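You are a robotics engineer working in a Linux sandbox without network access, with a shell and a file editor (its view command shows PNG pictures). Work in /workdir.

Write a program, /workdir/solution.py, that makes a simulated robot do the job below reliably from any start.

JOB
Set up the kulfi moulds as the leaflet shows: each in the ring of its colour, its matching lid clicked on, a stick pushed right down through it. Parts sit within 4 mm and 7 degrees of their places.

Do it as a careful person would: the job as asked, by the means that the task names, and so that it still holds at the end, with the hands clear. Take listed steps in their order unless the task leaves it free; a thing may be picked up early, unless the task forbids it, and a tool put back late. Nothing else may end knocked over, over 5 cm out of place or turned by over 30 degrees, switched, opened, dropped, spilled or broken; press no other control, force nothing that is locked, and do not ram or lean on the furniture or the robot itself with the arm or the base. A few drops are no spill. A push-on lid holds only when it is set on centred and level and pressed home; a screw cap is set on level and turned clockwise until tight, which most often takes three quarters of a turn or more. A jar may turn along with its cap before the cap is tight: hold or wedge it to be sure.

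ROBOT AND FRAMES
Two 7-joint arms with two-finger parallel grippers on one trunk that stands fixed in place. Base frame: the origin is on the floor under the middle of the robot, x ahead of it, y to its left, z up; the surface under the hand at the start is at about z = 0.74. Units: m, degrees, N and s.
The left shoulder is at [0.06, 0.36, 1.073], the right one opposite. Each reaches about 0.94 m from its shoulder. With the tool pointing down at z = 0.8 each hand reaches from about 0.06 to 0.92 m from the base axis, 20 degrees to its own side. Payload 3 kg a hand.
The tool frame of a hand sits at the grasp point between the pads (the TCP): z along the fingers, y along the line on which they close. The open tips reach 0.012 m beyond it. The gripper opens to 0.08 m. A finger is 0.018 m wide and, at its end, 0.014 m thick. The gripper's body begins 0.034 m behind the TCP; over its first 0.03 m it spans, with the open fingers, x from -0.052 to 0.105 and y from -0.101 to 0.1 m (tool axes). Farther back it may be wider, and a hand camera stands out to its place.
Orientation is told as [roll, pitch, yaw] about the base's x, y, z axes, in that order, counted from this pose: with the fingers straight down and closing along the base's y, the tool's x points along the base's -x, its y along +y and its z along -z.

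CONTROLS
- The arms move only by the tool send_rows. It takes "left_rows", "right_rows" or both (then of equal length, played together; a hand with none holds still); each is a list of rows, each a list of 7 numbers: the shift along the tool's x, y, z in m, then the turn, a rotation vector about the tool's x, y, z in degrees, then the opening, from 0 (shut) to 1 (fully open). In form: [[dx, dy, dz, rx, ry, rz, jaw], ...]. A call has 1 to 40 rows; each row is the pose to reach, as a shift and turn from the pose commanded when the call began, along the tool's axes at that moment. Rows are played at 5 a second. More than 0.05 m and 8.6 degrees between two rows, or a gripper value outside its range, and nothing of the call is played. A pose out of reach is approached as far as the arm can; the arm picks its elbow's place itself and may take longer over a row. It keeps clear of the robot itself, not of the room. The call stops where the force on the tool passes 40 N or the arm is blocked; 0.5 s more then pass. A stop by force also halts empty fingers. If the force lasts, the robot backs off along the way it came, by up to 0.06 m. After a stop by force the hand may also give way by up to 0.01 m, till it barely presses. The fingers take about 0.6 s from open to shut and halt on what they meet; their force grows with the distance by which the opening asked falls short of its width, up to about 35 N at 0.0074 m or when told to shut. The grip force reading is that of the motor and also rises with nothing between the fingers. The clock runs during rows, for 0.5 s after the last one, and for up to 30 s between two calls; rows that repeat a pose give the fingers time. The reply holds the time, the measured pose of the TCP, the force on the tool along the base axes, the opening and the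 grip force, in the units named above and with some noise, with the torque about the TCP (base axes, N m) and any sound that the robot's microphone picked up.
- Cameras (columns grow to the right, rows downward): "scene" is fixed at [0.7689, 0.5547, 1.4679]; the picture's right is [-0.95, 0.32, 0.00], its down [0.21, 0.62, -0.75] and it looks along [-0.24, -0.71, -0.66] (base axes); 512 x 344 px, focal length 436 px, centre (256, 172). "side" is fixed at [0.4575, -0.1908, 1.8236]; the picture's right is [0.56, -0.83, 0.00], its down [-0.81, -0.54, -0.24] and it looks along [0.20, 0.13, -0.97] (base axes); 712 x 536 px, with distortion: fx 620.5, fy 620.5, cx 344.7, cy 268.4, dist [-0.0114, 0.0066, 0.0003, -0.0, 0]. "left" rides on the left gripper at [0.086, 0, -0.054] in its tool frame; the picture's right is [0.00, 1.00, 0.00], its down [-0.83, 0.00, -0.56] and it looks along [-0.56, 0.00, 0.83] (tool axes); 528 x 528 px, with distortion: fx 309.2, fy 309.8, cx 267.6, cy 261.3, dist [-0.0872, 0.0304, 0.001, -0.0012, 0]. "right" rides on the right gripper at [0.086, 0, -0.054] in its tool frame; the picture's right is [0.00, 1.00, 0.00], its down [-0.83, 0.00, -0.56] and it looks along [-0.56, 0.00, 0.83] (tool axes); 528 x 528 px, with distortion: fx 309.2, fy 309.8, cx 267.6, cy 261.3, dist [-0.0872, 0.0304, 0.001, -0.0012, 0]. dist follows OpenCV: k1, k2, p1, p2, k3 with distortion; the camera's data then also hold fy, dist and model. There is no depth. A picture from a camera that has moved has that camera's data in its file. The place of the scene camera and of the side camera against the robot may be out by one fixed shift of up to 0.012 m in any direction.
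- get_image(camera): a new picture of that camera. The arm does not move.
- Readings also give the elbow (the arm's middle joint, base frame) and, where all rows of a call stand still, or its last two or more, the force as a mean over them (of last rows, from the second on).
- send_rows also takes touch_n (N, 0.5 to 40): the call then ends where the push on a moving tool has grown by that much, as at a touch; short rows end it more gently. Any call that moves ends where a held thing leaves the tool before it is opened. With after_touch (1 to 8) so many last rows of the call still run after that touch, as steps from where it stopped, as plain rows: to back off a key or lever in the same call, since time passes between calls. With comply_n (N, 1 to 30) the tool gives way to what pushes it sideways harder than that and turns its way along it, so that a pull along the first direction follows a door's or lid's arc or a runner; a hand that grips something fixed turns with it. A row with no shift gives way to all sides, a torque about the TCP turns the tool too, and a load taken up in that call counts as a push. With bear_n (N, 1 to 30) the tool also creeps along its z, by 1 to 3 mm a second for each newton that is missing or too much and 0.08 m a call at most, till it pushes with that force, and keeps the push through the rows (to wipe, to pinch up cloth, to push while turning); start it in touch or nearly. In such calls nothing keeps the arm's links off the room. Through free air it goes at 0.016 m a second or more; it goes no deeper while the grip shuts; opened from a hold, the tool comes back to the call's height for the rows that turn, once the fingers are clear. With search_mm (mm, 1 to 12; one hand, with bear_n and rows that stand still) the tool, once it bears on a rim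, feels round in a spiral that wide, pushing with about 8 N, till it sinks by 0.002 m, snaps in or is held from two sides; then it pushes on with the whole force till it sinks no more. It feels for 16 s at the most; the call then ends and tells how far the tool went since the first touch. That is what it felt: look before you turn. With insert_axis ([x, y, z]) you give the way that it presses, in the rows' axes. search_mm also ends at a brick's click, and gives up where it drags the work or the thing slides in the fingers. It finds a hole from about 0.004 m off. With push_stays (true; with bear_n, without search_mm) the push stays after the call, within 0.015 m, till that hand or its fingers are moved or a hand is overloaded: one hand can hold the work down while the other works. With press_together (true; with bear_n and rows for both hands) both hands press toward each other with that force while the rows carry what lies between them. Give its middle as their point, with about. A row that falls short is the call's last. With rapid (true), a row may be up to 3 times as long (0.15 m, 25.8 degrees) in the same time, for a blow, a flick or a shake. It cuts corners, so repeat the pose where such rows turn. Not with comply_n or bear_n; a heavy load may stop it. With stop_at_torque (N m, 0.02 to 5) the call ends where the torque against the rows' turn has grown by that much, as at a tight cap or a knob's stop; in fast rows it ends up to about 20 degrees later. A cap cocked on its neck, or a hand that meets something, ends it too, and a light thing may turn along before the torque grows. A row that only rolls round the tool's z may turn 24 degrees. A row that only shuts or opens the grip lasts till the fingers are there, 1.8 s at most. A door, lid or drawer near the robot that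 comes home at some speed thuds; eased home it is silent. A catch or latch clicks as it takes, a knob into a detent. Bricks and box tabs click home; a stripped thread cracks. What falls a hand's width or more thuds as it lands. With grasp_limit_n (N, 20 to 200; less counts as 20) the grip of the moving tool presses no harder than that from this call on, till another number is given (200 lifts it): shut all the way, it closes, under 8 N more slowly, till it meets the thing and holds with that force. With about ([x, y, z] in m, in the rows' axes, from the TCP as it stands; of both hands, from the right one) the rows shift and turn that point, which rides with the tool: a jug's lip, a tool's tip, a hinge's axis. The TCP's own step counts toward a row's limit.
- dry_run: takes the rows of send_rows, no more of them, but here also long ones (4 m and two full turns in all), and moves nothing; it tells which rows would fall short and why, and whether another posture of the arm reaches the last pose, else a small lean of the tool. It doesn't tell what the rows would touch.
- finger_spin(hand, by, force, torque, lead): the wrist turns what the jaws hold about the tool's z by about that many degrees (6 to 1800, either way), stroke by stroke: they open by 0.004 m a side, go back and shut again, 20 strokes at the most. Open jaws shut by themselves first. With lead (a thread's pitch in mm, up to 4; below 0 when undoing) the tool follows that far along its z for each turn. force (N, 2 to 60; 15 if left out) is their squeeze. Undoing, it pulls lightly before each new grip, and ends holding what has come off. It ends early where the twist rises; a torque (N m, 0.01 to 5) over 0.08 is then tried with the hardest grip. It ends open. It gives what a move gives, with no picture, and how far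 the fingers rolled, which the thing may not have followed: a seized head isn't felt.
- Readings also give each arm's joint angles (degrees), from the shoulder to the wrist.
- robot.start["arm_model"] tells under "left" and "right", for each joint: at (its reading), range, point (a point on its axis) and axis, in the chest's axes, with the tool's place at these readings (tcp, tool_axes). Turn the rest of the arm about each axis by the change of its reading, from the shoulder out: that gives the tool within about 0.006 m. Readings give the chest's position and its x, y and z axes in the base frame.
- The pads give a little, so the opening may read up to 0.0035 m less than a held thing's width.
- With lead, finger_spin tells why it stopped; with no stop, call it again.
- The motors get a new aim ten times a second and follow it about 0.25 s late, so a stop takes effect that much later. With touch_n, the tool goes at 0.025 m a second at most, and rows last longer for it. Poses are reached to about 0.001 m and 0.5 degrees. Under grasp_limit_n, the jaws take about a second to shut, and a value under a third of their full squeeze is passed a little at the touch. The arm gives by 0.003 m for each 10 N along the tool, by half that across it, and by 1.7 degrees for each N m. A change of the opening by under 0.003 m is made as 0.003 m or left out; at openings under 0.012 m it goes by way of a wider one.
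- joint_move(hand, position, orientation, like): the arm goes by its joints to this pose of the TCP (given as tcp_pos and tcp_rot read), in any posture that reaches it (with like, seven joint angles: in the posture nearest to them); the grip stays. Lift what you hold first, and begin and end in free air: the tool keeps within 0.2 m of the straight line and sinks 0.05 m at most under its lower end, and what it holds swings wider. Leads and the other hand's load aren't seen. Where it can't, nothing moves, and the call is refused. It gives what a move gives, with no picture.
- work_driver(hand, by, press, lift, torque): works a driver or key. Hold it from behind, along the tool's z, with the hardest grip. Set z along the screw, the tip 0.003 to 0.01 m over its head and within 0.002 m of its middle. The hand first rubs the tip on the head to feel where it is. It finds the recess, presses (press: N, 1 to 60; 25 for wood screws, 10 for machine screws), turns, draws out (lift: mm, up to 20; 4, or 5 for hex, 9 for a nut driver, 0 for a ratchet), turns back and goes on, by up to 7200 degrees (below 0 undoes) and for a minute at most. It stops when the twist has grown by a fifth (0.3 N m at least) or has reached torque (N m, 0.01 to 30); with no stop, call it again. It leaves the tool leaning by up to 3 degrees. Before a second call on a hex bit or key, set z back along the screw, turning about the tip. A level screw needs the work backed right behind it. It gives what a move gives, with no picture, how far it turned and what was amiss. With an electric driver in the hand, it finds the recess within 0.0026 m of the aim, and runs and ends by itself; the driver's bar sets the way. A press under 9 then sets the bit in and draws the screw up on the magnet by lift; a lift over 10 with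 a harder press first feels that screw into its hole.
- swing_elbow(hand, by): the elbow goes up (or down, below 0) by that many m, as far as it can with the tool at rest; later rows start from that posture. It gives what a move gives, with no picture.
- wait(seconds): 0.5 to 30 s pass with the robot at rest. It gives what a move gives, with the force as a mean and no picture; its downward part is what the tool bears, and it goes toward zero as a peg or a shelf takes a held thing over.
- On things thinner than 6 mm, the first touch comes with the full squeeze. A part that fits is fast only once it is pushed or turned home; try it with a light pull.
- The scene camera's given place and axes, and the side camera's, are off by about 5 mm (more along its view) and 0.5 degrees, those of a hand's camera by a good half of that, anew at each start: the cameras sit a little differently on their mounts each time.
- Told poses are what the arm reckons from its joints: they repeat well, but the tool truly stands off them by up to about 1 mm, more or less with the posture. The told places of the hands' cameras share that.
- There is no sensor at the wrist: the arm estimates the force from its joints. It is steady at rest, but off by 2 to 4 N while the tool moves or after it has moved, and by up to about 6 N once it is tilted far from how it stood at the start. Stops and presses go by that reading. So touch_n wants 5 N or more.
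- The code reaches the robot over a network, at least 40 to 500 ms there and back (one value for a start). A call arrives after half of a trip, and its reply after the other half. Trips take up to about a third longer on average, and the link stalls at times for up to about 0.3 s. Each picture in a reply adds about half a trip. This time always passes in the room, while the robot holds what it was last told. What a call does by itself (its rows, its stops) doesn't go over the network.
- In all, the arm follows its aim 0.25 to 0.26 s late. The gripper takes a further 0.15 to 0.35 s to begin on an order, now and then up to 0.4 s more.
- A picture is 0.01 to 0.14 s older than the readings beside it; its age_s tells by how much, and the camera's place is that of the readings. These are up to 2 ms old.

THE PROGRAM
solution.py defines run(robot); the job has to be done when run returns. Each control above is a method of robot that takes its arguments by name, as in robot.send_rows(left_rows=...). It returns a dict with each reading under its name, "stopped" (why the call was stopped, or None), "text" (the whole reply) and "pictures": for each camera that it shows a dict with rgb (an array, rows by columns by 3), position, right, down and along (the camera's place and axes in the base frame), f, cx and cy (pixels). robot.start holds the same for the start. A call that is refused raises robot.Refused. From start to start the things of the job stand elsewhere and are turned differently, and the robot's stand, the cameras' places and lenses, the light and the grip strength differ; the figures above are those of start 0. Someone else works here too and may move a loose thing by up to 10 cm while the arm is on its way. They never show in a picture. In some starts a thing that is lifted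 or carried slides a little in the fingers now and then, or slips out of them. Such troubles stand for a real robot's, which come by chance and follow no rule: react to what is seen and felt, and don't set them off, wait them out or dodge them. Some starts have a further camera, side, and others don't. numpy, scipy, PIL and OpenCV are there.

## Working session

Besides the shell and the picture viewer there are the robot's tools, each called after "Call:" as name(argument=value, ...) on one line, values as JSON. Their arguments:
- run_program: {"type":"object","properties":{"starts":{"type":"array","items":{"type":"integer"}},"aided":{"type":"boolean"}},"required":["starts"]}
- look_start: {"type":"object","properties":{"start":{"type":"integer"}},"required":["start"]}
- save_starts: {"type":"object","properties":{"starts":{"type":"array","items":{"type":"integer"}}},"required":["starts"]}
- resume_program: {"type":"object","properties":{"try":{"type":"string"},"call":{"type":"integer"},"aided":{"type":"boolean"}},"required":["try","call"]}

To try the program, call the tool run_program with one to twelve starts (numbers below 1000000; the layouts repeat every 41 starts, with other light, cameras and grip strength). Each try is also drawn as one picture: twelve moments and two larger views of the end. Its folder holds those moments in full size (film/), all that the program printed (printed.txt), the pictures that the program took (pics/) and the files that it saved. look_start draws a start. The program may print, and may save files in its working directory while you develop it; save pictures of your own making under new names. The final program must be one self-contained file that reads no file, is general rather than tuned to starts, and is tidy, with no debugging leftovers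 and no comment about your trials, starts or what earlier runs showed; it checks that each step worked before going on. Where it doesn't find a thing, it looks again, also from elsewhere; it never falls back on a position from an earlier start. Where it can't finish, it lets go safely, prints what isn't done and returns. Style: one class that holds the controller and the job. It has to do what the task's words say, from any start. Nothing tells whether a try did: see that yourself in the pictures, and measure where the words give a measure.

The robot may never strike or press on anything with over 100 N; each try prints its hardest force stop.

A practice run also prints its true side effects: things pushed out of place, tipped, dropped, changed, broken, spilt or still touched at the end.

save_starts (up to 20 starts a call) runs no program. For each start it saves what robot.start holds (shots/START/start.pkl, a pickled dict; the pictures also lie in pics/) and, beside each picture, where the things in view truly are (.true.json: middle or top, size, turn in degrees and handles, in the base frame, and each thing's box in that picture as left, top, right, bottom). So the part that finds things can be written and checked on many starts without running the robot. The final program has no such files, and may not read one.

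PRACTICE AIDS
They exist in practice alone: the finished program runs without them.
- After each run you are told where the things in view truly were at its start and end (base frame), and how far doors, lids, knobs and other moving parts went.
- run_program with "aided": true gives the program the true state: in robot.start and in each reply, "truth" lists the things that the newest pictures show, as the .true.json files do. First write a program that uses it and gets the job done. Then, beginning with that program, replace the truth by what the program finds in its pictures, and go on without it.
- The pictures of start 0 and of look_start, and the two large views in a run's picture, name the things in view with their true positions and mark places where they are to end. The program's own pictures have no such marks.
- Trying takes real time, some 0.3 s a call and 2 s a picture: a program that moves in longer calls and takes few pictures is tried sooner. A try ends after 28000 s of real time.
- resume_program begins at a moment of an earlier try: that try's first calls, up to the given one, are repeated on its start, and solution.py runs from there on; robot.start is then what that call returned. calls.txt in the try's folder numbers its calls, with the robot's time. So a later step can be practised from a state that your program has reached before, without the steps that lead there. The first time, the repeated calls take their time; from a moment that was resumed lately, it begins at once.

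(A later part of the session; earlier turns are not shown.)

```bash
cd /workdir; ls; ls runs; for r in runs/009_start0 runs/009_start3; do echo == $r; ls $r | head -30; grep -E "SETBACK|HANDOVER|ASIDE|CHANGED|SITS|BORE|GRIP|CRASH|END|PRESS_HOME|SEARCHED" $r/log.txt | cut -c1-200; done
```

```text
clean.py
pics
runs
shots
solution.py
src
src_v1
start0
tools
view
003_start0
004_start0
005_start0
006_start0
007_start1
007_start2
007_start3
007_start4
008_start0
009_start0
009_start3
== runs/009_start0
calls.txt
film
film.png
log.txt
look_001.pkl
look_002.pkl
look_003.pkl
look_004.pkl
look_005.pkl
look_006.pkl
look_007.pkl
look_008.pkl
look_009.pkl
look_010.pkl
look_011.pkl
look_012.pkl
look_013.pkl
look_014.pkl
look_015.pkl
look_016.pkl
look_017.pkl
look_018.pkl
look_019.pkl
look_020.pkl
look_021.pkl
look_022.pkl
look_023.pkl
look_024.pkl
look_025.pkl
look_026.pkl
GRIP green ring's mould support 0.20 dfoot [0.1, 1.5, -0.9] dpitch 0.5 lean 0.8 err [0.1, 0.0, 0.5] true tilt 1
GRIP green ring's mould support 0.23 dfoot [-0.1, 0.0, 0.1] dpitch 0.0 lean 1.5 err [0.1, 0.9, 0.1] true tilt 1
SITS green ring's mould True support 0.92 [-0.5, 0.3, -0.2] lean 0.9 err [0.7, -0.1, 0.3] true tilt 0
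GRIP yellow ring's mould support 0.18 dfoot [0.3, -0.5, -0.6] dpitch 0.4 lean 0.0 err [0.1, 0.5, 0.8] true tilt 1
GRIP yellow ring's mould support 0.19 dfoot [-0.2, 0.1, 0.1] dpitch 0.0 lean 0.0 err [0.5, 0.2, 0.4] true tilt 1
SITS yellow ring's mould True support 0.89 [0.1, -0.2, -0.0] lean 0.8 err [0.4, 0.5, 0.5] true tilt 0
GRIP red ring's mould support 0.17 dfoot [-0.4, -0.9, -1.0] dpitch 0.8 lean 0.4 err [0.4, -0.9, 0.5] true tilt 1
GRIP red ring's mould support 0.23 dfoot [0.1, -0.2, 0.1] dpitch 0.6 lean 0.0 err [-0.1, -1.1, 0.4] true tilt 1
SITS red ring's mould True support 0.95 [-0.3, 0.1, -0.0] lean 0.5 err [0.2, 0.3, 0.5] true tilt 0
GRIP purple ring's mould support 0.12 dfoot [0.0, -0.7, -1.0] dpitch 0.3 lean 0.0 err [-0.1, 0.5, 1.0] true tilt 1
GRIP purple ring's mould support 0.29 dfoot [-0.1, -0.0, 0.1] dpitch -0.0 lean 0.0 err [-0.1, 0.5, 0.5] true tilt 1
SITS purple ring's mould True support 0.93 [-0.2, -0.7, -0.1] lean 0.8 err [0.2, 0.2, 0.4] true tilt 0
GRIP pink ring's mould support 0.14 dfoot [0.5, 1.4, -0.8] dpitch 0.4 lean 0.0 err [0.2, 0.2, 0.6] true tilt 1
GRIP pink ring's mould support 0.13 dfoot [0.1, 0.1, -0.0] dpitch -0.0 lean 0.0 err [-0.0, 0.3, 0.3] true tilt 1
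SITS pink ring's mould True support 0.93 [-0.6, 0.2, -0.1] lean 0.5 err [-0.3, 0.6, 0.4] true tilt 0
GRIP blue ring's mould support 0.14 dfoot [-0.0, 0.8, -0.8] dpitch -0.2 lean 1.1 err [0.0, 0.3, 0.4] true tilt 1
GRIP blue ring's mould support 0.20 dfoot [0.3, 0.1, -0.2] dpitch 0.1 lean 1.1 err [-0.5, 0.9, 1.3] true tilt 1
SITS blue ring's mould True support 0.94 [0.6, -0.2, 0.2] lean 0.7 err [-0.6, 0.1, 0.7] true tilt 0
GRIP green ring's lid support 0.90 dfoot [0.1, 0.4, -0.7] dpitch -0.4 lean 0.6 err [0.8, -0.3, 0.8] true tilt 0
GRIP green ring's lid support 0.31 dfoot [0.0, 0.1, 0.0] dpitch -0.0 lean 0.9 err [0.4, -0.0, 1.0] true tilt 0
BORE green ring's lid True home 0.8460
SITS green ring's lid True support 0.85 [0.9, 0.3, 0.4] lean 0.3 err [0.6, -0.1, -0.2] true tilt 0
GRIP yellow ring's lid support 0.78 dfoot [0.1, 0.2, -1.0] dpitch -0.6 lean 0.0 err [0.4, -0.3, 1.4] true tilt 0
GRIP yellow ring's lid support 0.63 dfoot [0.3, 0.1, 1.2] dpitch -0.5 lean 1.0 err [0.3, -0.5, -0.5] true tilt 1
BORE yellow ring's lid True home 0.8470
SITS yellow ring's lid True support 0.84 [1.1, -0.5, 0.4] lean 0.6 err [0.7, -0.7, -0.1] true tilt 0
GRIP red ring's lid support 0.90 dfoot [0.1, 0.4, -0.6] dpitch -0.4 lean 0.0 err [-0.1, 0.6, 0.5] true tilt 0
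GRIP red ring's lid support 0.30 dfoot [-0.0, 0.0, 0.0] dpitch -0.0 lean 0.6 err [0.8, 0.7, 0.8] true tilt 1
BORE red ring's lid True home 0.8457
SITS red ring's lid True support 0.72 [1.0, 0.6, 0.2] lean 0.4 err [0.4, 0.2, -0.3] true tilt 0
GRIP purple ring's lid support 0.89 dfoot [0.3, 0.5, -0.7] dpitch -0.1 lean 0.9 (no truth)
GRIP purple ring's lid support 0.63 dfoot [-0.1, 0.1, -0.1] dpitch -0.3 lean 0.9 (no truth)
BORE purple ring's lid True home 0.8453
SITS purple ring's lid True support 0.84 [0.4, 0.0, 0.3] lean 0.6 (no truth)
GRIP pink ring's lid support 0.29 dfoot [0.5, 0.5, -0.9] dpitch 0.2 lean 0.7 (no truth)
GRIP pink ring's lid support 0.39 dfoot [0.4, -0.1, -0.2] dpitch 0.4 lean 1.3 (no truth)
BORE pink ring's lid True home 0.8475
SITS pink ring's lid True support 0.79 [0.7, 0.4, 0.6] lean 0.8 (no truth)
GRIP blue ring's lid support 0.81 dfoot [0.6, 0.5, -0.4] dpitch -0.2 lean 0.9 err [0.5, 0.9, 0.7] true tilt 0
GRIP blue ring's lid support 0.51 dfoot [0.0, 0.0, -0.1] dpitch -0.3 lean 0.7 err [-0.1, 0.1, 0.2] true tilt 1
BORE blue ring's lid True home 0.8460
SITS blue ring's lid True support 0.81 [1.3, -0.3, 0.2] lean 0.4 err [0.7, 0.1, -0.3] true tilt 0
GRIP green ring's stick support 0.92 dfoot [-0.4, 0.5, -0.5] dpitch -0.0 lean 0.5 err [0.5, -0.1, 0.1] true tilt 0
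GRIP green ring's stick support 0.94 dfoot [-0.2, 0.0, 0.1] dpitch 0.1 lean 0.0 err [0.4, -0.1, 0.5] true tilt 0
BORE green ring's stick True home 0.8676
SITS green ring's stick True support 0.88 [0.2, -0.1, -0.1] lean 0.9 err [-1.9, -0.5, 0.4] true tilt 0
GRIP yellow ring's stick support 0.88 dfoot [-0.2, 0.5, -0.5] dpitch -0.0 lean 0.7 err [0.4, 0.4, 1.0] true tilt 0
GRIP yellow ring's stick support 0.87 dfoot [0.1, -0.0, 0.1] dpitch 0.2 lean 0.0 err [0.8, 0.7, 0.8] true tilt 0
BORE yellow ring's stick True home 0.8678
SITS yellow ring's stick True support 1.00 [-0.0, -0.2, 0.0] lean 0.7 err [-0.7, -0.4, 0.5] true tilt 0
GRIP red ring's stick support 0.83 dfoot [-0.4, 0.6, -0.7] dpitch -0.0 lean 0.7 err [0.3, 0.3, 0.8] true tilt 0
GRIP red ring's stick support 0.87 dfoot [-0.3, -0.1, 0.1] dpitch -0.0 lean 0.5 err [0.2, 0.3, 0.6] true tilt 0
BORE red ring's stick True home 0.8689
SITS red ring's stick True support 0.95 [-0.0, -0.1, 0.0] lean 0.3 err [-1.2, -0.5, 0.5] true tilt 1
GRIP purple ring's stick support 0.92 dfoot [-0.6, 0.4, -0.5] dpitch -0.0 lean 1.3 err [0.9, 0.5, 0.4] true tilt 0
GRIP purple ring's stick support 0.92 dfoot [-0.1, -0.0, 0.1] dpitch 0.1 lean 0.9 err [0.6, 0.8, 0.6] true tilt 0
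BORE purple ring's stick True home 0.8691
SITS purple ring's stick True support 0.95 [-0.1, 0.1, 0.0] lean 0.2 err [-1.1, -0.3, 0.5] true tilt 0
GRIP pink ring's stick support 0.81 dfoot [0.4, 0.4, -0.3] dpitch 0.0 lean 0.3 err [-1.3, 0.3, 0.7] true tilt 0
GRIP pink ring's stick support 0.83 dfoot [-1.3, -0.0, -0.3] dpitch -0.5 lean 0.5 err [-0.0, 0.7, 0.5] true tilt 0
BORE pink ring's stick True home 0.8682
SITS pink ring's stick True support 0.89 [0.0, -0.2, 0.0] lean 0.2 err [-1.1, 0.3, 0.5] true tilt 0
GRIP blue ring's stick support 0.74 dfoot [-0.7, 0.7, -0.5] dpitch 0.0 lean 0.0 err [0.8, 1.2, 0.9] true tilt 1
GRIP blue ring's stick support 0.78 dfoot [-0.2, 0.0, 0.5] dpitch -0.2 lean 0.0 err [0.6, 0.8, 0.5] true tilt 0
BORE blue ring's stick True home 0.8695
SITS blue ring's stick True support 0.90 [0.1, -0.1, 0.0] lean 0.3 err [-1.2, 0.1, 0.5] true tilt 0
SITS green ring's stick True support 0.74 [0.1, 0.1, 0.0] lean 0.2 err [-0.4, -0.6, 0.5] true tilt 0
SITS yellow ring's stick True support 0.94 [0.1, 0.2, -0.1] lean 0.4 err [0.1, -0.4, 0.4] true tilt 0
SITS red ring's stick True support 0.91 [0.1, 0.3, -0.1] lean 0.3 err [0.1, -0.3, 0.4] true tilt 0
SITS purple ring's stick True support 0.82 [-0.1, -0.0, -0.1] lean 0.0 err [-0.7, -0.5, 0.4] true tilt 0
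SITS pink ring's stick True support 0.98 [-0.1, -0.2, -0.2] lean 0.2 err [-0.4, 0.4, 0.3] true tilt 0
SITS blue ring's stick True support 0.91 [0.2, -0.2, -0.1] lean 0.2 err [-0.0, 0.5, 0.4] true tilt 0
 735.7 END [] 1124s real
== runs/009_start3
calls.txt
film
film.png
log.txt
look_001.pkl
look_002.pkl
look_003.pkl
look_004.pkl
look_005.pkl
look_006.pkl
look_007.pkl
look_008.pkl
look_009.pkl
look_010.pkl
look_011.pkl
look_012.pkl
look_013.pkl
look_014.pkl
look_015.pkl
look_016.pkl
look_017.pkl
look_018.pkl
look_019.pkl
look_020.pkl
look_021.pkl
look_022.pkl
look_023.pkl
look_024.pkl
look_025.pkl
look_026.pkl
GRIP green ring's mould support 0.13 dfoot [-0.0, -0.4, -0.6] dpitch 0.5 lean 1.0 err [1.0, 0.0, 0.5] true tilt 1
GRIP green ring's mould support 0.24 dfoot [-0.1, 0.0, 0.1] dpitch 0.0 lean 0.6 err [0.5, 0.1, 0.2] true tilt 1
SITS green ring's mould True support 0.97 [-0.4, 0.7, -0.2] lean 1.0 err [0.9, -0.0, 0.3] true tilt 0
GRIP yellow ring's mould support 0.17 dfoot [0.2, -0.1, -0.5] dpitch 0.6 lean 0.6 err [0.8, -0.3, 0.9] true tilt 1
GRIP yellow ring's mould support 0.22 dfoot [-0.3, 0.1, 0.1] dpitch -0.1 lean 0.6 err [0.8, -0.4, 0.8] true tilt 1
SITS yellow ring's mould True support 0.97 [-0.6, -0.2, -0.0] lean 1.0 err [0.5, 0.0, 0.4] true tilt 0
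GRIP red ring's mould support 0.14 dfoot [0.5, 0.5, -0.4] dpitch 0.6 lean 1.0 err [0.8, -0.1, 0.5] true tilt 0
GRIP red ring's mould support 0.19 dfoot [-0.2, 0.1, 0.1] dpitch 0.1 lean 0.7 err [1.7, -0.7, 0.1] true tilt 1
SITS red ring's mould True support 0.94 [-0.5, 0.6, -0.2] lean 0.9 err [0.5, -0.3, 0.3] true tilt 0
GRIP purple ring's mould support 0.15 dfoot [-0.2, -1.0, -0.9] dpitch 0.0 lean 0.0 err [0.1, -0.7, 0.7] true tilt 2
GRIP purple ring's mould support 0.20 dfoot [0.0, -0.1, -0.0] dpitch 0.0 lean 0.3 err [0.2, -0.3, 0.9] true tilt 2
SITS purple ring's mould True support 0.99 [-0.4, 0.1, -0.1] lean 0.9 err [0.6, 0.9, 0.4] true tilt 0
GRIP pink ring's mould support 0.16 dfoot [0.2, 1.5, 1.4] dpitch -0.1 lean 0.0 err [0.9, 0.2, 0.4] true tilt 1
GRIP pink ring's mould support 0.13 dfoot [0.0, 0.1, -0.1] dpitch -0.1 lean 0.3 err [1.1, 0.2, 0.3] true tilt 1
SITS pink ring's mould True support 0.98 [0.1, 0.1, -0.0] lean 0.9 err [1.1, 0.5, 0.5] true tilt 0
GRIP blue ring's mould support 0.15 dfoot [-0.5, -0.3, -0.7] dpitch 0.0 lean 0.0 err [0.3, -0.4, 0.9] true tilt 1
GRIP blue ring's mould support 0.22 dfoot [0.0, -0.0, 0.0] dpitch 0.1 lean 0.0 err [0.3, -0.2, 0.9] true tilt 1
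SITS blue ring's mould True support 0.96 [-0.7, 0.6, -0.2] lean 0.9 err [0.3, 0.6, 0.3] true tilt 0
GRIP green ring's lid support 0.92 dfoot [0.2, -0.1, -0.7] dpitch -0.3 lean 0.9 err [0.6, 0.6, 0.9] true tilt 0
GRIP green ring's lid support 0.73 dfoot [0.5, 0.1, 2.3] dpitch 0.2 lean 1.2 err [0.3, -0.4, 0.8] true tilt 0
BORE green ring's lid True home 0.8486
SITS green ring's lid True support 0.90 [1.3, 0.7, 0.4] lean 0.1 err [1.4, 0.9, -0.2] true tilt 0
GRIP yellow ring's lid support 0.85 dfoot [0.5, -0.1, -0.6] dpitch -0.0 lean 0.0 err [0.5, 0.9, 0.4] true tilt 0
GRIP yellow ring's lid support 0.64 dfoot [0.1, 0.0, -0.2] dpitch -0.4 lean 0.0 err [0.0, 0.6, 1.2] true tilt 0
BORE yellow ring's lid True home 0.8458
SITS yellow ring's lid True support 0.74 [0.6, 0.3, 0.3] lean 0.6 err [0.9, 0.3, -0.3] true tilt 0
GRIP red ring's lid support 0.93 dfoot [0.6, -0.3, -0.8] dpitch -0.2 lean 0.0 err [0.9, 0.2, 0.8] true tilt 0
GRIP red ring's lid support 0.85 dfoot [0.0, 0.1, -0.0] dpitch -0.1 lean 0.0 err [0.1, 1.0, 0.9] true tilt 0
BORE red ring's lid True home 0.8467
SITS red ring's lid True support 0.81 [0.4, 1.1, 0.2] lean 0.4 err [0.8, 0.2, -0.4] true tilt 0
GRIP purple ring's lid support 0.98 dfoot [0.4, -0.2, -0.7] dpitch -0.1 lean 0.6 (no truth)
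GRIP purple ring's lid support 0.80 dfoot [-0.0, -0.0, -0.1] dpitch -0.3 lean 0.0 (no truth)
BORE purple ring's lid True home 0.8455
SITS purple ring's lid True support 0.78 [1.2, -0.8, 0.3] lean 0.5 (no truth)
GRIP pink ring's lid support 0.79 dfoot [0.8, -0.3, -0.6] dpitch -0.1 lean 0.8 (no truth)
GRIP pink ring's lid support 0.69 dfoot [-0.0, -0.3, -0.3] dpitch -0.8 lean 1.5 (no truth)
BORE pink ring's lid True home 0.8462
SITS pink ring's lid True support 0.75 [0.9, 1.0, 0.5] lean 0.4 (no truth)
GRIP blue ring's lid support 0.81 dfoot [-0.1, -0.3, -0.6] dpitch -0.4 lean 0.5 err [0.8, 0.9, 1.1] true tilt 1
GRIP blue ring's lid support 0.22 dfoot [0.8, -0.2, -0.4] dpitch 0.3 lean 0.6 err [0.2, -0.2, 1.3] true tilt 0
BORE blue ring's lid True home 0.8461
SITS blue ring's lid True support 0.80 [0.5, 0.6, 0.2] lean 0.4 err [1.0, 0.9, -0.3] true tilt 0
GRIP green ring's stick support 0.77 dfoot [-0.6, -0.4, -0.5] dpitch -0.0 lean 1.2 err [0.4, 0.2, 0.3] true tilt 0
GRIP green ring's stick support 0.83 dfoot [0.1, 0.0, 0.1] dpitch 0.3 lean 1.2 err [1.1, 0.0, 0.1] true tilt 0
BORE green ring's stick True home 0.8682
SITS green ring's stick True support 0.94 [0.0, 0.1, -0.0] lean 0.2 err [0.9, 0.2, 0.5] true tilt 0
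GRIP yellow ring's stick support 0.79 dfoot [-0.2, -0.5, -0.8] dpitch 0.0 lean 0.0 err [0.3, 0.7, 1.1] true tilt 1
GRIP yellow ring's stick support 0.77 dfoot [0.4, 0.1, 0.2] dpitch 0.2 lean 0.0 err [0.9, 0.1, 0.3] true tilt 0
BORE yellow ring's stick True home 0.8676
SITS yellow ring's stick True support 0.71 [-0.1, 0.0, 0.0] lean 0.6 err [-0.2, 0.4, 0.5] true tilt 0
GRIP red ring's stick support 0.95 dfoot [-0.2, -0.5, -0.4] dpitch 0.0 lean 0.0 err [1.2, 0.3, 1.1] true tilt 0
GRIP red ring's stick support 0.96 dfoot [0.4, 0.0, 0.3] dpitch 0.0 lean 0.0 err [0.5, 0.2, 0.1] true tilt 0
BORE red ring's stick True home 0.8681
SITS red ring's stick True support 0.94 [-0.1, -0.0, 0.1] lean 0.8 err [-0.1, -0.2, 0.6] true tilt 1
GRIP purple ring's stick support 0.86 dfoot [-0.1, -0.3, -1.0] dpitch -0.0 lean 0.0 err [0.5, 1.0, 1.4] true tilt 0
GRIP purple ring's stick support 0.86 dfoot [0.1, 0.0, 0.1] dpitch 0.2 lean 0.0 err [0.7, 0.6, 0.2] true tilt 0
BORE purple ring's stick True home 0.8682
SITS purple ring's stick True support 0.95 [-0.1, 0.0, 0.1] lean 0.8 err [0.8, 0.3, 0.6] true tilt 1
GRIP pink ring's stick support 0.86 dfoot [-0.3, -0.3, -1.6] dpitch -0.0 lean 0.0 err [0.2, 0.3, 0.8] true tilt 0
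GRIP pink ring's stick support 0.84 dfoot [0.1, -0.0, -0.2] dpitch 0.2 lean 0.0 err [0.1, -0.2, 0.8] true tilt 1
BORE pink ring's stick True home 0.8671
SITS pink ring's stick True support 0.95 [-0.1, -0.0, 0.1] lean 0.8 err [-0.2, -0.0, 0.6] true tilt 1
GRIP blue ring's stick support 0.87 dfoot [0.5, 0.6, -0.5] dpitch 0.0 lean 0.9 err [0.9, -0.2, 0.9] true tilt 1
GRIP blue ring's stick support 0.93 dfoot [0.3, 0.0, -0.1] dpitch 0.2 lean 0.9 err [1.2, 0.5, 0.5] true tilt 1
BORE blue ring's stick True home 0.8674
SITS blue ring's stick True support 1.00 [-0.0, 0.0, 0.0] lean 0.4 err [-0.1, 0.4, 0.5] true tilt 0
SITS green ring's stick True support 0.96 [-0.5, -0.1, 0.1] lean 0.1 err [0.1, 0.5, 0.6] true tilt 0
SITS yellow ring's stick True support 0.89 [0.2, 0.1, 0.0] lean 0.2 err [0.1, -0.2, 0.5] true tilt 0
SITS red ring's stick True support 0.86 [-0.0, 0.4, -0.1] lean 0.7 err [0.4, 0.4, 0.4] true tilt 1
SITS purple ring's stick True support 0.96 [-0.3, -0.3, -0.1] lean 0.7 err [1.0, 0.6, 0.4] true tilt 1
SITS pink ring's stick True support 1.00 [-0.2, -0.2, -0.1] lean 0.9 err [0.2, 0.3, 0.4] true tilt 1
SITS blue ring's stick True support 1.00 [-0.2, 0.0, -0.1] lean 0.4 err [0.2, 0.5, 0.4] true tilt 0
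 677.0 END [] 1105s real
```

```bash
cd /workdir; cat src/a_head.py
```

```text
"""Sets up the kulfi moulds: moulds into their rings, lids clicked on, sticks pushed down.

Parts are found by fitting their outlines to the hand cameras' pictures. A hand pose is
[x, y, z, yaw, tilt]: the fingers always close along a level line, and a tilt about that line
extends the reach. Lengths are in metres and angles in degrees.
"""
import functools
import itertools
from types import SimpleNamespace

import cv2
import numpy as np
from scipy.optimize import linear_sum_assignment
from scipy.spatial.transform import Rotation

HANDS = ("left", "right")
UP = np.array([0.0, 0.0, 1.0])
TOOL_DOWN = np.diag([-1.0, 1.0, -1.0])

TABLE = 0.74
BOARD = TABLE + 0.009
PLATE = BOARD + 0.049
WORK_SPACE = np.array([[0.28, -0.80, TABLE - 0.012], [1.00, 0.80, PLATE + 0.11]])

# The leaflet fills the far row of rings and then the near one, each from right to left.
RING_PITCH, RING_RADIUS = 0.068, 0.031
RING_SLOTS = RING_PITCH * np.array([[row, column] for row in (0.5, -0.5) for column in (-1, 0, 1)])
RACK_HALF_SIZE = (0.071, 0.109)
FLOOR = [0.0, 0.0, 0.0, 2.0, 2.0, 0.0, 0.0]

# pieces: convex solids of revolution as (radius, height) profiles; mouth: the opening's edge;
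# seat: the foot's height in the rack, and entered: one that it only gets under if it is in its
# opening; hover: the foot's height over that opening for the first look, and rise: the hand's way
# down from there. A part is held by its top end, or by its base when it has fallen over.
# depths: how far the fingers may cover it from that end; width: its width there;
# opening, release: the fingers' opening for taking it and for letting go.
SHAPES = {
    "mould": SimpleNamespace(
        pieces=[[(0.0145, 0.0), (0.022, 0.066), (0.022, 0.075)]], mouth=(0.0205, 0.075),
        radius=0.022, length=0.075, seat=PLATE - 0.043, entered=PLATE - 0.040, hover=0.045, rise=0.09, squeeze=20,
        top=SimpleNamespace(depths=[0.024], width=0.043, opening=0.064, release=0.056),
        base=SimpleNamespace(depths=[0.037, 0.027], width=0.035, opening=0.066, release=0.056)),
    "lid": SimpleNamespace(
        pieces=[[(0.025, 0.0), (0.025, 0.0105), (0.024, 0.0118)], [(0.007, 0.0118), (0.007, 0.0253)]],
        mouth=(0.005, 0.0253),
        radius=0.025, length=0.0253, seat=PLATE + 0.0228, entered=PLATE + 0.0275, hover=0.065, rise=0.075, squeeze=200,
        top=SimpleNamespace(depths=[0.0115], width=0.014, opening=0.036, release=0.030),
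        base=SimpleNamespace(depths=[0.009], width=0.049, opening=0.070, release=0.066)),
    "stick": SimpleNamespace(
        pieces=[[(0.0025, 0.0), (0.0025, 0.125)]], mouth=None,
        radius=0.0025, length=0.125, seat=PLATE - 0.040, entered=PLATE + 0.046, hover=0.045, rise=0.135, squeeze=200,
        top=SimpleNamespace(depths=[0.027], width=0.005, opening=0.022, release=0.020),
        base=SimpleNamespace(depths=[0.07, 0.055, 0.04, 0.025], width=0.005, opening=0.026, release=0.022)),
}
HOLDER_HEIGHT = 0.025

FULL_OPENING = 0.08
FINGERTIP = 0.012
ARM_GIVE = 0.0005
SPARE_REACH = 0.007
TRAVEL_GAP = 0.018
HOVER, LOW_HOVER = 0.10, 0.04
MEETING_POINT = np.array([0.47, 0.0, 0.95])
YAWS = np.arange(-240.0, 241.0, 10.0)
TILTS = (0.0, 7.0, -7.0, 14.0, -14.0, 21.0, -21.0, 28.0, -28.0)
SEARCH_OFFSETS = [(x, y) for x in (0.12, -0.10) for y in (-0.5, -0.25, 0.0, 0.25, 0.5)]
HAND_OVER_COST, DETOUR_COST = 6.0, 12.0
MAX_STEPS = 24

# Hue range and least saturation, after balancing the picture on the wooden board.
HUES = {"purple": (-100, -38, 0.2), "pink": (-30, 14, 0.17), "red": (-6, 18, 0.35),
        "yellow": (37, 58, 0.57), "green": (85, 150, 0.17), "blue": (205, 245, 0.25),
        "bamboo": (24, 46, 0.36)}
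COLOURS = [colour for colour in HUES if colour != "bamboo"]
WOOD_RGB = np.array([1.26, 1.0, 0.70])


def changed(thing, **fields):
    """A copy of a namespace with some fields replaced."""
    return SimpleNamespace(**{**vars(thing), **fields})


def other_hand(hand):
    return HANDS[1 - HANDS.index(hand)]


def unit(vectors):
    return vectors / np.maximum(np.linalg.norm(vectors, axis=-1, keepdims=True), 1e-12)


def turned(rotation_vector):
    return cv2.Rodrigues(np.asarray(rotation_vector, float))[0]


def heading(yaw):
    """The level unit vector at a yaw."""
    return np.array([np.cos(np.radians(yaw)), np.sin(np.radians(yaw)), 0.0])


def tool_axes(pose):
    """The tool's axes as columns; a positive tilt swings the fingertips along the heading."""
    return turned(np.radians(pose[3]) * UP) @ turned([0.0, -np.radians(pose[4]), 0.0]) @ TOOL_DOWN


def shifted(pose, vector):
    return pose + np.append(vector, [0.0, 0.0])


def bearing(vector):
    return np.degrees(np.arctan2(vector[1], vector[0]))


def lean(axis):
    """Degrees between an axis and the vertical."""
    return np.degrees(np.arccos(np.clip(axis[2], -1.0, 1.0)))


def pitch(axis):
    """The tilt at which a hand holds upright an axis that is given in its tool frame."""
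    return (np.degrees(np.arctan2(-axis[0], -axis[2])) + 140.0) % 360.0 - 140.0


def middle(part):
    return part.foot + part.axis * SHAPES[part.kind].length / 2.0


def lowest(part):
    return np.vstack(solids(part))[:, 2].min()


def reversed_part(part):
    return changed(part, foot=2.0 * middle(part) - part.foot, axis=-part.axis)


def directions(count):
    """Unit vectors spread evenly over all directions."""
    heights, angles = np.linspace(1.0, -1.0, count), np.pi * (3.0 - np.sqrt(5.0)) * np.arange(count)
    radii = np.sqrt(1.0 - heights ** 2)
    return np.column_stack([radii * np.cos(angles), radii * np.sin(angles), heights])


def crosswise(axis):
    """Two unit vectors square to an axis and to each other."""
    first = unit(np.cross(axis, [1.0, 0.0, 0.0] if abs(axis[0]) < 0.8 else UP))
    return np.array([first, np.cross(axis, first)])


def circle(centre, axis, radius, count=48):
    angles = np.linspace(0.0, 2.0 * np.pi, count, endpoint=False)
    return centre + radius * np.column_stack([np.cos(angles), np.sin(angles)]) @ crosswise(axis)


def solid_points(kind, foot, axis, count=48):
    """Points on the edge circles of a part, one array for each convex piece."""
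    return [np.vstack([circle(foot + height * axis, axis, radius, count) for radius, height in piece])
            for piece in SHAPES[kind].pieces]


def solids(part, count=24):
    return solid_points(part.kind, part.foot, part.axis, count)


def finger_boxes(opening):
    """Both fingers as (low, high) boxes in the tool frame."""
    half = opening / 2.0
    sections = [(0.009, 0.0, 0.0145, -0.007, 0.012), (0.0095, 0.006, 0.020, -0.016, -0.007),
                (0.0105, 0.008, 0.027, -0.040, -0.016)]
    return [((-x, side * (half + inner), top), (x, side * (half + outer), tip))
            for side in (-1, 1) for x, inner, outer, top, tip in sections]


def hand_points(opening):
    """Points on the fingers, body, cable box, camera and wrist, in the tool frame."""
    boxes = [(box, 0.005) for box in finger_boxes(opening)] + [
        (((-0.024, -0.103, -0.100), (0.024, 0.103, -0.034)), 0.010),
        (((-0.054, -0.020, -0.090), (-0.025, 0.020, -0.042)), 0.010),
        (((0.068, -0.022, -0.085), (0.110, 0.022, -0.044)), 0.010),
        (((0.025, -0.008, -0.070), (0.070, 0.008, -0.062)), 0.010),
        (((-0.090, -0.090, -0.115), (0.090, 0.090, -0.115)), 0.020)]
    points = []
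    for (low, high), spacing in boxes:
        ticks = [np.linspace(a, b, int(np.ceil(abs(b - a) / spacing)) + 1) for a, b in zip(low, high)]
        grid = np.array(list(itertools.product(*ticks)))
        points.append(grid[np.isclose(grid[:, 0], low[0]) | np.isclose(grid[:, 0], high[0])
                           | np.isclose(grid[:, 2], high[2])])
    return np.vstack(points)


def finger_lead(axis):
    """How far the fingertips reach from the TCP along an axis that is given in the tool frame."""
    return FINGERTIP * abs(axis[2]) + 0.009 * abs(axis[0])


def grasp_pose(part, grasp):
    """The pose in which the fingers cover a part to the grasp's depth, clear of what it lies on."""
    shape, pose = SHAPES[part.kind], np.array([0.0, 0.0, 0.0, grasp.yaw, grasp.tilt])
    lead = finger_lead(part.axis @ tool_axes(pose))
    if grasp.hold is shape.top:
        return shifted(pose, part.foot + (shape.length - grasp.depth + lead) * part.axis)
    pose[:3] = part.foot + (grasp.depth - lead) * part.axis + 0.004 * (UP - part.axis[2] * part.axis)
    pose[2] = max(pose[2], lowest(part) + finger_lead(UP @ tool_axes(pose)))
    return pose


def way_out(part, grasp):
    """The direction from which the fingers come at a part."""
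    return part.axis if grasp.hold is SHAPES[part.kind].top else UP


def clears_palm(part, grasp):
    pose = grasp_pose(part, grasp)
    return ((np.vstack(solids(part, 8)) - pose[:3]) @ tool_axes(pose)[:, 2]).min() > -0.028


def top_grip(kind, angle):
    """The foot and axis, in the tool frame, of a part held by its top end at a pitch."""
    shape, axis = SHAPES[kind], UP @ tool_axes([0.0, 0.0, 0.0, 0.0, angle])
    return -(shape.length - shape.top.depths[0] + finger_lead(axis)) * axis, axis


def holding_pose(grip, foot, yaw):
    """The pose that holds a gripped part upright with its foot at a place."""
    pose = np.array([0.0, 0.0, 0.0, yaw, pitch(grip[1])])
    return shifted(pose, foot - tool_axes(pose) @ grip[0])


def columns(part):
    """Rounded upright boxes that enclose a part's pieces."""
    found = []
    for piece in SHAPES[part.kind].pieces:
        radii, heights = np.array(piece).T
        centre, half = part.foot + part.axis * (heights[0] + heights[-1]) / 2.0, part.axis * np.ptp(heights) / 2.0
        top = centre[2] + abs(half[2]) + radii.max() * np.linalg.norm(part.axis[:2])
        found.append([*centre[:2], bearing(half), np.linalg.norm(half[:2]), 0.0, radii.max(), top])
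    return found


def column_offsets(points, boxes):
    """How far each point lies beside and above each of some rounded upright boxes.

    A column is [x, y, yaw, half length, half width, corner radius, top].
    """
    x, y, yaw, half_length, half_width, radius, top = np.array(boxes).T
    dx, dy = points[:, 0, None] - x, points[:, 1, None] - y
    cos, sin = np.cos(np.radians(yaw)), np.sin(np.radians(yaw))
    beside = np.hypot(np.maximum(np.abs(dx * cos + dy * sin) - half_length, 0.0),
                      np.maximum(np.abs(dy * cos - dx * sin) - half_width, 0.0)) - radius
    return beside, points[:, 2, None] - top


def project(view, points):
    """Pixel places of points in the base frame."""
    local = (points - view.position) @ view.axes
    depth = np.maximum(local[..., 2], 1e-3)
    x, y = np.clip(local[..., 0] / depth, -2.0, 2.0), np.clip(local[..., 1] / depth, -2.0, 2.0)
    k1, k2, p1, p2, k3 = view.distortion
    r2 = x * x + y * y
    gain = 1.0 + r2 * (k1 + r2 * (k2 + r2 * k3))
    return view.centre + view.focal * np.stack([x * gain + 2 * p1 * x * y + p2 * (r2 + 2 * x * x),
                                                y * gain + p1 * (r2 + 2 * y * y) + 2 * p2 * x * y], -1)


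def ray(view, pixel):
    flat = ((np.asarray(pixel, float) - view.centre) / view.focal).reshape(1, 1, 2)
    return unit(view.axes @ np.append(cv2.undistortPoints(flat, np.eye(3), view.distortion), 1.0))


def on_plane(view, pixel, height):
    """Where a pixel's ray meets the level plane at a height."""
    along = ray(view, pixel)
    return view.position + along * (height - view.position[2]) / min(along[2], -1e-3)


def triangulate(sightings):
    """The point nearest to the rays of some (view, pixel) pairs, and by how much they miss it."""
    across = np.array([np.eye(3) - np.outer(ray(*sighting), ray(*sighting)) for sighting in sightings])
    eyes = np.array([view.position for view, _ in sightings])
    point = np.linalg.lstsq(np.vstack(across), np.einsum("kij,kj->ki", across, eyes).ravel(), rcond=None)[0]
    return point, np.linalg.norm(np.einsum("kij,kj->ki", across, point - eyes), axis=1).max()


def in_work_space(point):
    return np.all((WORK_SPACE[0] < point) & (point < WORK_SPACE[1]))


def sample(image, pixels, outside=0.0):
    """Interpolates an image at an array of pixel places."""
    grid = np.atleast_2d(pixels).astype(np.float32)
    grid = grid.reshape(grid.shape[0], -1, 2)
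    values = cv2.remap(image, grid, None, cv2.INTER_LINEAR, borderValue=outside)
    return values.reshape(pixels.shape[:-1] + image.shape[2:])


def painted(view, point_sets, grow=0):
    """A mask of the picture's pixels that some convex point sets cover."""
    mask = np.zeros(view.hidden.shape, np.uint8)
    for points in point_sets:
        if ((points - view.position) @ view.axes[:, 2]).min() > 0.01:
            hull = cv2.convexHull(np.round(project(view, points) * 8).astype(np.int32))
            cv2.fillConvexPoly(mask, hull, 1, shift=3)
    if grow:
        mask = cv2.dilate(mask, cv2.getStructuringElement(cv2.MORPH_ELLIPSE, (2 * grow + 1,) * 2))
    return mask.astype(np.float32)


def without(view, parts):
    """The view with the pixels that some parts cover hidden as well."""
    covered = painted(view, [solid for part in parts for solid in solids(part, 16)], 2)
    return changed(view, hidden=np.maximum(view.hidden, covered))


def cropped(view, points, margin):
    """The window of a view round some points."""
    pixels, size = project(view, points), np.array(view.hidden.shape[::-1])
    low = np.clip(pixels.min(axis=0) - margin, 0, size - 2).astype(int)
    high = np.clip(pixels.max(axis=0) + margin, low + 2, size).astype(int)
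    window = np.s_[low[1]:high[1], low[0]:high[0]]
    return changed(view, centre=view.centre - low, hidden=view.hidden[window], value=view.value[window],
                   masks={colour: mask[window] for colour, mask in view.masks.items()})


def thin_lines(view):
    """How much each pixel looks like part of a thin bamboo-coloured line."""
    levels = np.clip(view.features + np.float32([80, 80, 0]), 0, 255).astype(np.uint8)
    contrast = np.linalg.norm(levels.astype(np.float32) - cv2.medianBlur(levels, 21), axis=2)
    return np.clip((contrast - 2.0) / 10.0, 0.0, 1.0) * view.masks["bamboo"]


def loop_normals(pixels):
    """Outward normals along a closed convex curve in a picture."""
    tangents = np.roll(pixels, -1, axis=0) - np.roll(pixels, 1, axis=0)
    normals = unit(tangents[:, ::-1] * [1.0, -1.0])
    return normals * np.sign(((pixels - pixels.mean(axis=0)) * normals).sum())


def outline(view, kind, foot, axis):
    """Points on a part's silhouette, and their outward normals in the picture."""
    hulls = [solid[cv2.convexHull(project(view, solid).astype(np.float32), returnPoints=False).ravel()]
             for solid in solid_points(kind, foot, axis)]
    spacing, least = (5.0, 0.25) if kind == "stick" else (3.5, 0.0)
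    points, normals = [], []
    for hull in hulls:
        ends = np.vstack([hull, hull[:1]])
        steps = np.maximum(np.linalg.norm(np.diff(project(view, ends), axis=0), axis=1) / spacing, least)
        along = np.concatenate([[0.0], np.cumsum(steps)])
        at = np.linspace(0.0, along[-1], int(np.clip(along[-1], 12, 200)), endpoint=False)
        loop = np.stack([np.interp(at, along, ends[:, i]) for i in range(3)], axis=1)
        pixels = project(view, loop)
        shown = np.ones(len(loop), bool)
        for other in hulls:
            if other is not hull:
                shown &= sample(painted(view, [other]), pixels) < 0.1
        points.append(loop[shown])
        normals.append(loop_normals(pixels)[shown])
    return np.vstack(points), np.vstack(normals)


def find_edges(view, pixels, normals, reach, colour):
    """Seeks along each normal the edge where a colour ends, or with no colour where dark ends.

    Returns how far along the normals the edges lie, and how sure each one is.
    """
    offsets = np.arange(-reach - 2.5, reach + 2.6, 0.5)
    lines = pixels[:, None] + offsets[:, None] * normals[:, None]
    profile = sample(view.features, lines)
    change = profile[:, 4:] - profile[:, :-4]
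    strength = np.linalg.norm(change, axis=2) if colour else np.maximum(1.5 * change[..., 2], 0.0)
    score = strength[:, 2:-2] * np.exp(-0.5 * (offsets[4:-4] / reach) ** 2)
    if colour:
        inside = sample(view.masks[colour], lines)
        floor = 0.5 if colour == "bamboo" else 0.2
        score *= floor + np.clip(inside[:, :-8] - inside[:, 8:], 0.0, 1.0)
    around = score.argmax(axis=1)[:, None] + np.arange(5)
    peak = np.take_along_axis(strength, around, axis=1)
    mass = np.maximum(peak - 0.6 * peak.max(axis=1, keepdims=True), 1e-6)
    shift = (mass * offsets[2:-2][around]).sum(axis=1) / mass.sum(axis=1)
    crest = np.maximum(peak[:, 0], peak[:, 4]) < peak.max(axis=1)
    return shift, np.clip((peak[:, 2] - 2.0) / 10.0, 0.0, 1.0) * crest


def fit_edges(marks, spread, reaches):
    """Fits a model's parameters to edges in pictures, by robust Gauss-Newton steps.

    marks(x) lists groups (view, normals, colour, pixels), where pixels(x) places the group's
    marks in the view. spread is each parameter's expected size. Returns the parameters and the
    share of the visible marks that lie on an edge.
    """
    spread = np.asarray(spread, float)
    x, support = np.zeros(len(spread)), 0.0
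    for reach in reaches:
        slopes, shifts, weights = [], [], []
        for view, normals, colour, pixels in marks(x):
            at = pixels(x)
            shown = sample(view.hidden, at, outside=1.0) < 0.1
            if shown.any():
                shift, weight = find_edges(view, at[shown], normals[shown], reach, colour)
                slope = [((pixels(x + 1e-3 * step) - at) * normals).sum(axis=1) for step in np.diag(spread)]
                slopes.append(1e3 * np.array(slope).T[shown])
                shifts.append(shift)
                weights.append(weight)
        if sum(map(len, shifts)) < 10:
            return x, 0.0
        slopes, shifts, weights = np.vstack(slopes), np.concatenate(shifts), np.concatenate(weights)
        step = np.zeros(len(x))
        for scale in np.geomspace(reach, max(0.5, reach / 6.0), 6):
            trust = weights / (1.0 + ((shifts - slopes @ step) / scale) ** 2) ** 2
            step = np.linalg.solve(slopes.T @ (trust[:, None] * slopes) + np.eye(len(x)),
                                   slopes.T @ (trust * shifts) - x / spread)
        x = x + step * spread
        support = np.mean((np.abs(shifts - slopes @ step) < 1.0) & (weights > 0.15))
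    return x, support


def fit_part(views, part, shifts, turns=(), pivot=None, reaches=(8, 4, 2, 2), above=-1.0):
    """Fits a part's outline, letting it shift along and turn about the given vectors.

    Each vector's length is the expected size of that change. Only marks over the height above
    count. Returns the fitted copy, with the share of its outline that was seen as support.
    """
    shape = SHAPES[part.kind]
    pivot = middle(part) if pivot is None else pivot
    twists = np.array([np.append(shift, np.zeros(3)) for shift in shifts]
                      + [np.append(np.zeros(3), turn) for turn in turns])

    def motion(x):
        twist = x @ twists
        return pivot + twist[:3], turned(twist[3:])

    def placed(x):
        origin, turn = motion(x)
        return origin + turn @ (part.foot - pivot), turn @ part.axis

    def group(view, x, points, normals, colour):
        origin, turn = motion(x)
        keep = points[:, 2] > above
        local = (points[keep] - origin) @ turn
        return view, normals[keep], colour, lambda y: project(view, motion(y)[0] + local @ motion(y)[1].T)

    def marks(x):
        foot, axis = placed(x)
        groups = []
        for view in views:
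            groups.append(group(view, x, *outline(view, part.kind, foot, axis), part.colour))
            if shape.mouth:
                centre = foot + shape.mouth[1] * axis
                mouth, eye = circle(centre, axis, shape.mouth[0]), unit(view.position - centre)
                near = (mouth - centre) @ eye > -0.2 * shape.mouth[0]
                if eye @ axis > 0.25:
                    groups.append(group(view, x, mouth[near], loop_normals(project(view, mouth))[near], None))
        return [found for found in groups if len(found[1])]

    x, support = fit_edges(marks, np.ones(len(twists)), reaches)
    foot, axis = placed(x)
    return changed(part, foot=foot, axis=axis, support=support)


def fit_standing_stick(views, stick, spread):
    """Fits a stick that stands in its holder, where it may lean a little."""
    return fit_part(views, stick, spread * np.eye(3)[:2], 0.008 * np.eye(3)[:2],
                    stick.foot + 0.1 * stick.axis, (4, 3, 2, 2), BOARD + HOLDER_HEIGHT + 0.005)


def fit_loose(views, part, spread, reaches=(8, 4, 2, 2)):
    """Fits a part that is not in the rack; one that stands on the board or table stays on it."""
    if part.state == "held" or lean(part.axis) > 8.0 or part.foot[2] > BOARD + 0.0045:
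        return fit_part(views, part, np.diag([spread, spread, 0.002]), 0.03 * crosswise(part.axis), reaches=reaches)
    if part.kind == "stick":
        return fit_standing_stick(views, part, 0.002)
    rough = fit_part(views, changed(part, axis=UP), np.diag([spread, spread, 0.004]), reaches=reaches)
    sight = rough.foot - np.mean([view.position for view in views], axis=0)
    rough.foot = rough.foot + sight / sight[2] * ((TABLE if rough.foot[2] < BOARD - 0.0035 else BOARD) - rough.foot[2])
    return fit_part(views, rough, 0.002 * np.eye(3)[:2], reaches=(4, 2, 2))


def stick_slide(view, stick):
    """How far a held stick has slid down, from where its top end shows between the fingers."""
    shape = SHAPES["stick"]
    slides = np.arange(shape.top.depths[0] - 0.001, -0.008, -0.0003)
    back = -shape.radius * view.tool[:, 0]
    lines = project(view, stick.foot + back + (shape.length - slides[:, None]) * stick.axis)
    profile = np.mean([sample(view.features, lines + [side, 0.0]) for side in (-2.0, 0.0, 2.0)], axis=0)
    steps = np.linalg.norm(profile[4:] - profile[:-4], axis=1)[:-3] * (1.0 - 0.65 * sample(view.masks["bamboo"], lines[7:]))
    first = np.argmax(steps > min(12.0, 0.7 * steps.max()))
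    return slides[2 + first + steps[first:first + 6].argmax()] if steps.max() > 6.0 else 0.0


def template(view, part):
    """Masks of the pixels that should show a part's colour, and of those just around it.

    A standing mould's lower wall and inner bottom are left out, since they mirror other things.
    """
    whole = solids(part)
    inside = painted(view, whole)
    around = painted(view, whole, int(np.clip(0.12 * np.sqrt(inside.sum()), 3, 9))) - painted(view, whole, 1)
    if part.kind == "mould" and lean(part.axis) < 45.0:
        rims = [circle(part.foot + height * part.axis, part.axis, radius, 24)
                for radius, height in ((0.020, 0.05), (0.022, 0.075), (0.013, 0.002))]
        inside = painted(view, [np.vstack(rims[:2])]) * (1.0 - painted(view, rims[2:]))
    return inside, around


def likeness(view, part):
    """How well a mould's or lid's colour fills just its outline, and how much of that shows."""
    points = np.vstack(solids(part))
    view = cropped(view, points, 12)
    inside, around = template(view, part)
    shown, mask = 1.0 - view.hidden, view.masks[part.colour]
    if (inside * shown).sum() < 40 or (around * shown).sum() < 10:
        return 0.0, 0.0
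    fill = (mask * inside * shown).sum() / (inside * shown).sum()
    spill = (mask * around * shown).sum() / (around * shown).sum()
    centre = part.foot + SHAPES[part.kind].length * part.axis
    top = shown * painted(view, [circle(centre, part.axis, 0.016)]) > 0
    shade = np.median(view.value[top]) if top.any() and unit(view.position - centre) @ part.axis > 0.6 else 0.55
    doubt = np.clip(2.0 * (shade - 0.55) * (1.0 if part.kind == "mould" else -1.0), 0.0, 0.3)
    in_frame = painted(view, solids(part)).sum() / cv2.contourArea(cv2.convexHull(np.float32(project(view, points))))
    return fill - 1.5 * spill - doubt, min(in_frame, 1.0) * (inside * shown).sum() / inside.sum()


def agreement(views, part):
    """The mean likeness over the views that show a good deal of the part."""
    scores, shares = np.array([likeness(view, part) for view in views]).T
    weights = np.where(shares > 0.45, shares, 0.0)
    return scores @ weights / (weights.sum() + 0.1)


def patches(view, colour):
    """The pixel centres of the largest patches of a colour that are about a part's size."""
    mask = cv2.morphologyEx(view.masks[colour] * (1.0 - view.hidden), cv2.MORPH_OPEN, np.ones((3, 3)))
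    _, _, stats, centres = cv2.connectedComponentsWithStats(mask.astype(np.uint8))
    found = []
    for patch in 1 + np.argsort(-stats[1:, cv2.CC_STAT_AREA])[:8]:
        place = on_plane(view, centres[patch], BOARD + 0.025)
        scale = view.focal[0] / np.linalg.norm(place - view.position)
        if in_work_space(place) and 3e-4 < stats[patch, cv2.CC_STAT_AREA] / scale ** 2 < 1e-2:
            found.append(centres[patch])
    return found


def stand_on_patch(view, part, pixel):
    """A part standing on the board, where its outline is best filled by a patch of its colour."""
    half = SHAPES[part.kind].length / 2.0
    part = changed(part, foot=on_plane(view, pixel, BOARD + half) - half * UP, axis=UP)
    for _ in range(2):
        inside, around = template(view, part)
        if inside.sum() < 30 or around.sum() < 10:
            break
        x, y, width, height = cv2.boundingRect((inside + around).astype(np.uint8))
        kernel = (inside / inside.sum() - 0.7 * around / around.sum())[y:y + height, x:x + width]
        pad = max(width, height) // 2
        mask = np.pad(np.where(view.hidden > 0, 0.4, view.masks[part.colour]).astype(np.float32), pad,
                      constant_values=0.4)
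        scores = cv2.matchTemplate(mask[y:y + height + 2 * pad, x:x + width + 2 * pad],
                                   kernel.astype(np.float32), cv2.TM_CCORR)
        shift = np.array(cv2.minMaxLoc(scores)[3]) - pad
        part.foot = on_plane(view, project(view, middle(part)) + shift, BOARD + half) - half * UP
    return part


def stick_guesses(views, stick, place):
    """Poses of any attitude, round a place, in which a stick explains thin lines in all views."""
    length = SHAPES["stick"].length
    maps = [np.where(view.hidden > 0, 0.35, cv2.GaussianBlur(thin_lines(view), (0, 0), 1.0)) for view in views]

    def evidence(points):
        return np.array([sample(lines, project(view, points), 0.35) for view, lines in zip(views, maps)])

    across = np.arange(-0.16, 0.16, 0.0025)
    points = np.stack(np.meshgrid(place[0] + across, place[1] + across,
                                  np.arange(TABLE + 0.0025, PLATE + 0.17, 0.0045)), axis=-1)
    votes = evidence(points)
    points = points[(votes.min(axis=0) > 0.3) & (np.sort(votes, axis=0)[-2] > 0.5)]
    if len(points) < 10:
        return
    first, second = points[np.random.default_rng(0).integers(len(points), size=(2, 40000))]
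    apart = np.linalg.norm(first - second, axis=1)
    chosen = np.flatnonzero((apart > 0.3 * length) & (apart < length))[:4000]
    if not len(chosen):
        return
    axes = unit(first - second)[chosen]
    axes *= np.where(axes[:, 2:] < 0.0, -1.0, 1.0)
    lines = (first + second)[chosen, None] / 2.0 + axes[:, None] * np.arange(-30, 31)[:, None] * length / 30.0
    kernel = np.concatenate([np.full(3, -0.06), np.full(31, 1.0 / 31.0), np.full(3, -0.06)])
    scores = np.lib.stride_tricks.sliding_window_view(evidence(lines).mean(axis=0), len(kernel), axis=1) @ kernel
    feet = lines[np.arange(len(lines)), 3 + scores.argmax(axis=1)]
    scores, middles = scores.max(axis=1), feet + axes * length / 2.0
    for _ in range(4):
        best = scores.argmax()
        if scores[best] > 0.4:
            yield changed(stick, foot=feet[best], axis=axes[best])
        scores[np.linalg.norm(middles - middles[best], axis=1) < 0.015] = 0.0


def climb(views, part):
    """Shifts and turns a supposed mould or lid for as long as its agreement grows."""
    best, half = agreement(views, part), SHAPES[part.kind].length / 2.0
    for step in (0.008, 0.008, 0.008, 0.004, 0.004, 0.002):
        for k, sign in itertools.product(range(5), (step, -step)):
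            centre = middle(part) + (sign * np.eye(3)[k] if k < 3 else 0.0)
            axis = part.axis if k < 3 else unit(part.axis + 30.0 * sign * crosswise(part.axis)[k - 3])
            trial = changed(part, foot=centre - half * axis, axis=axis)
            score = agreement(views, trial)
            if score > best:
                best, part = score, trial
    return part
```

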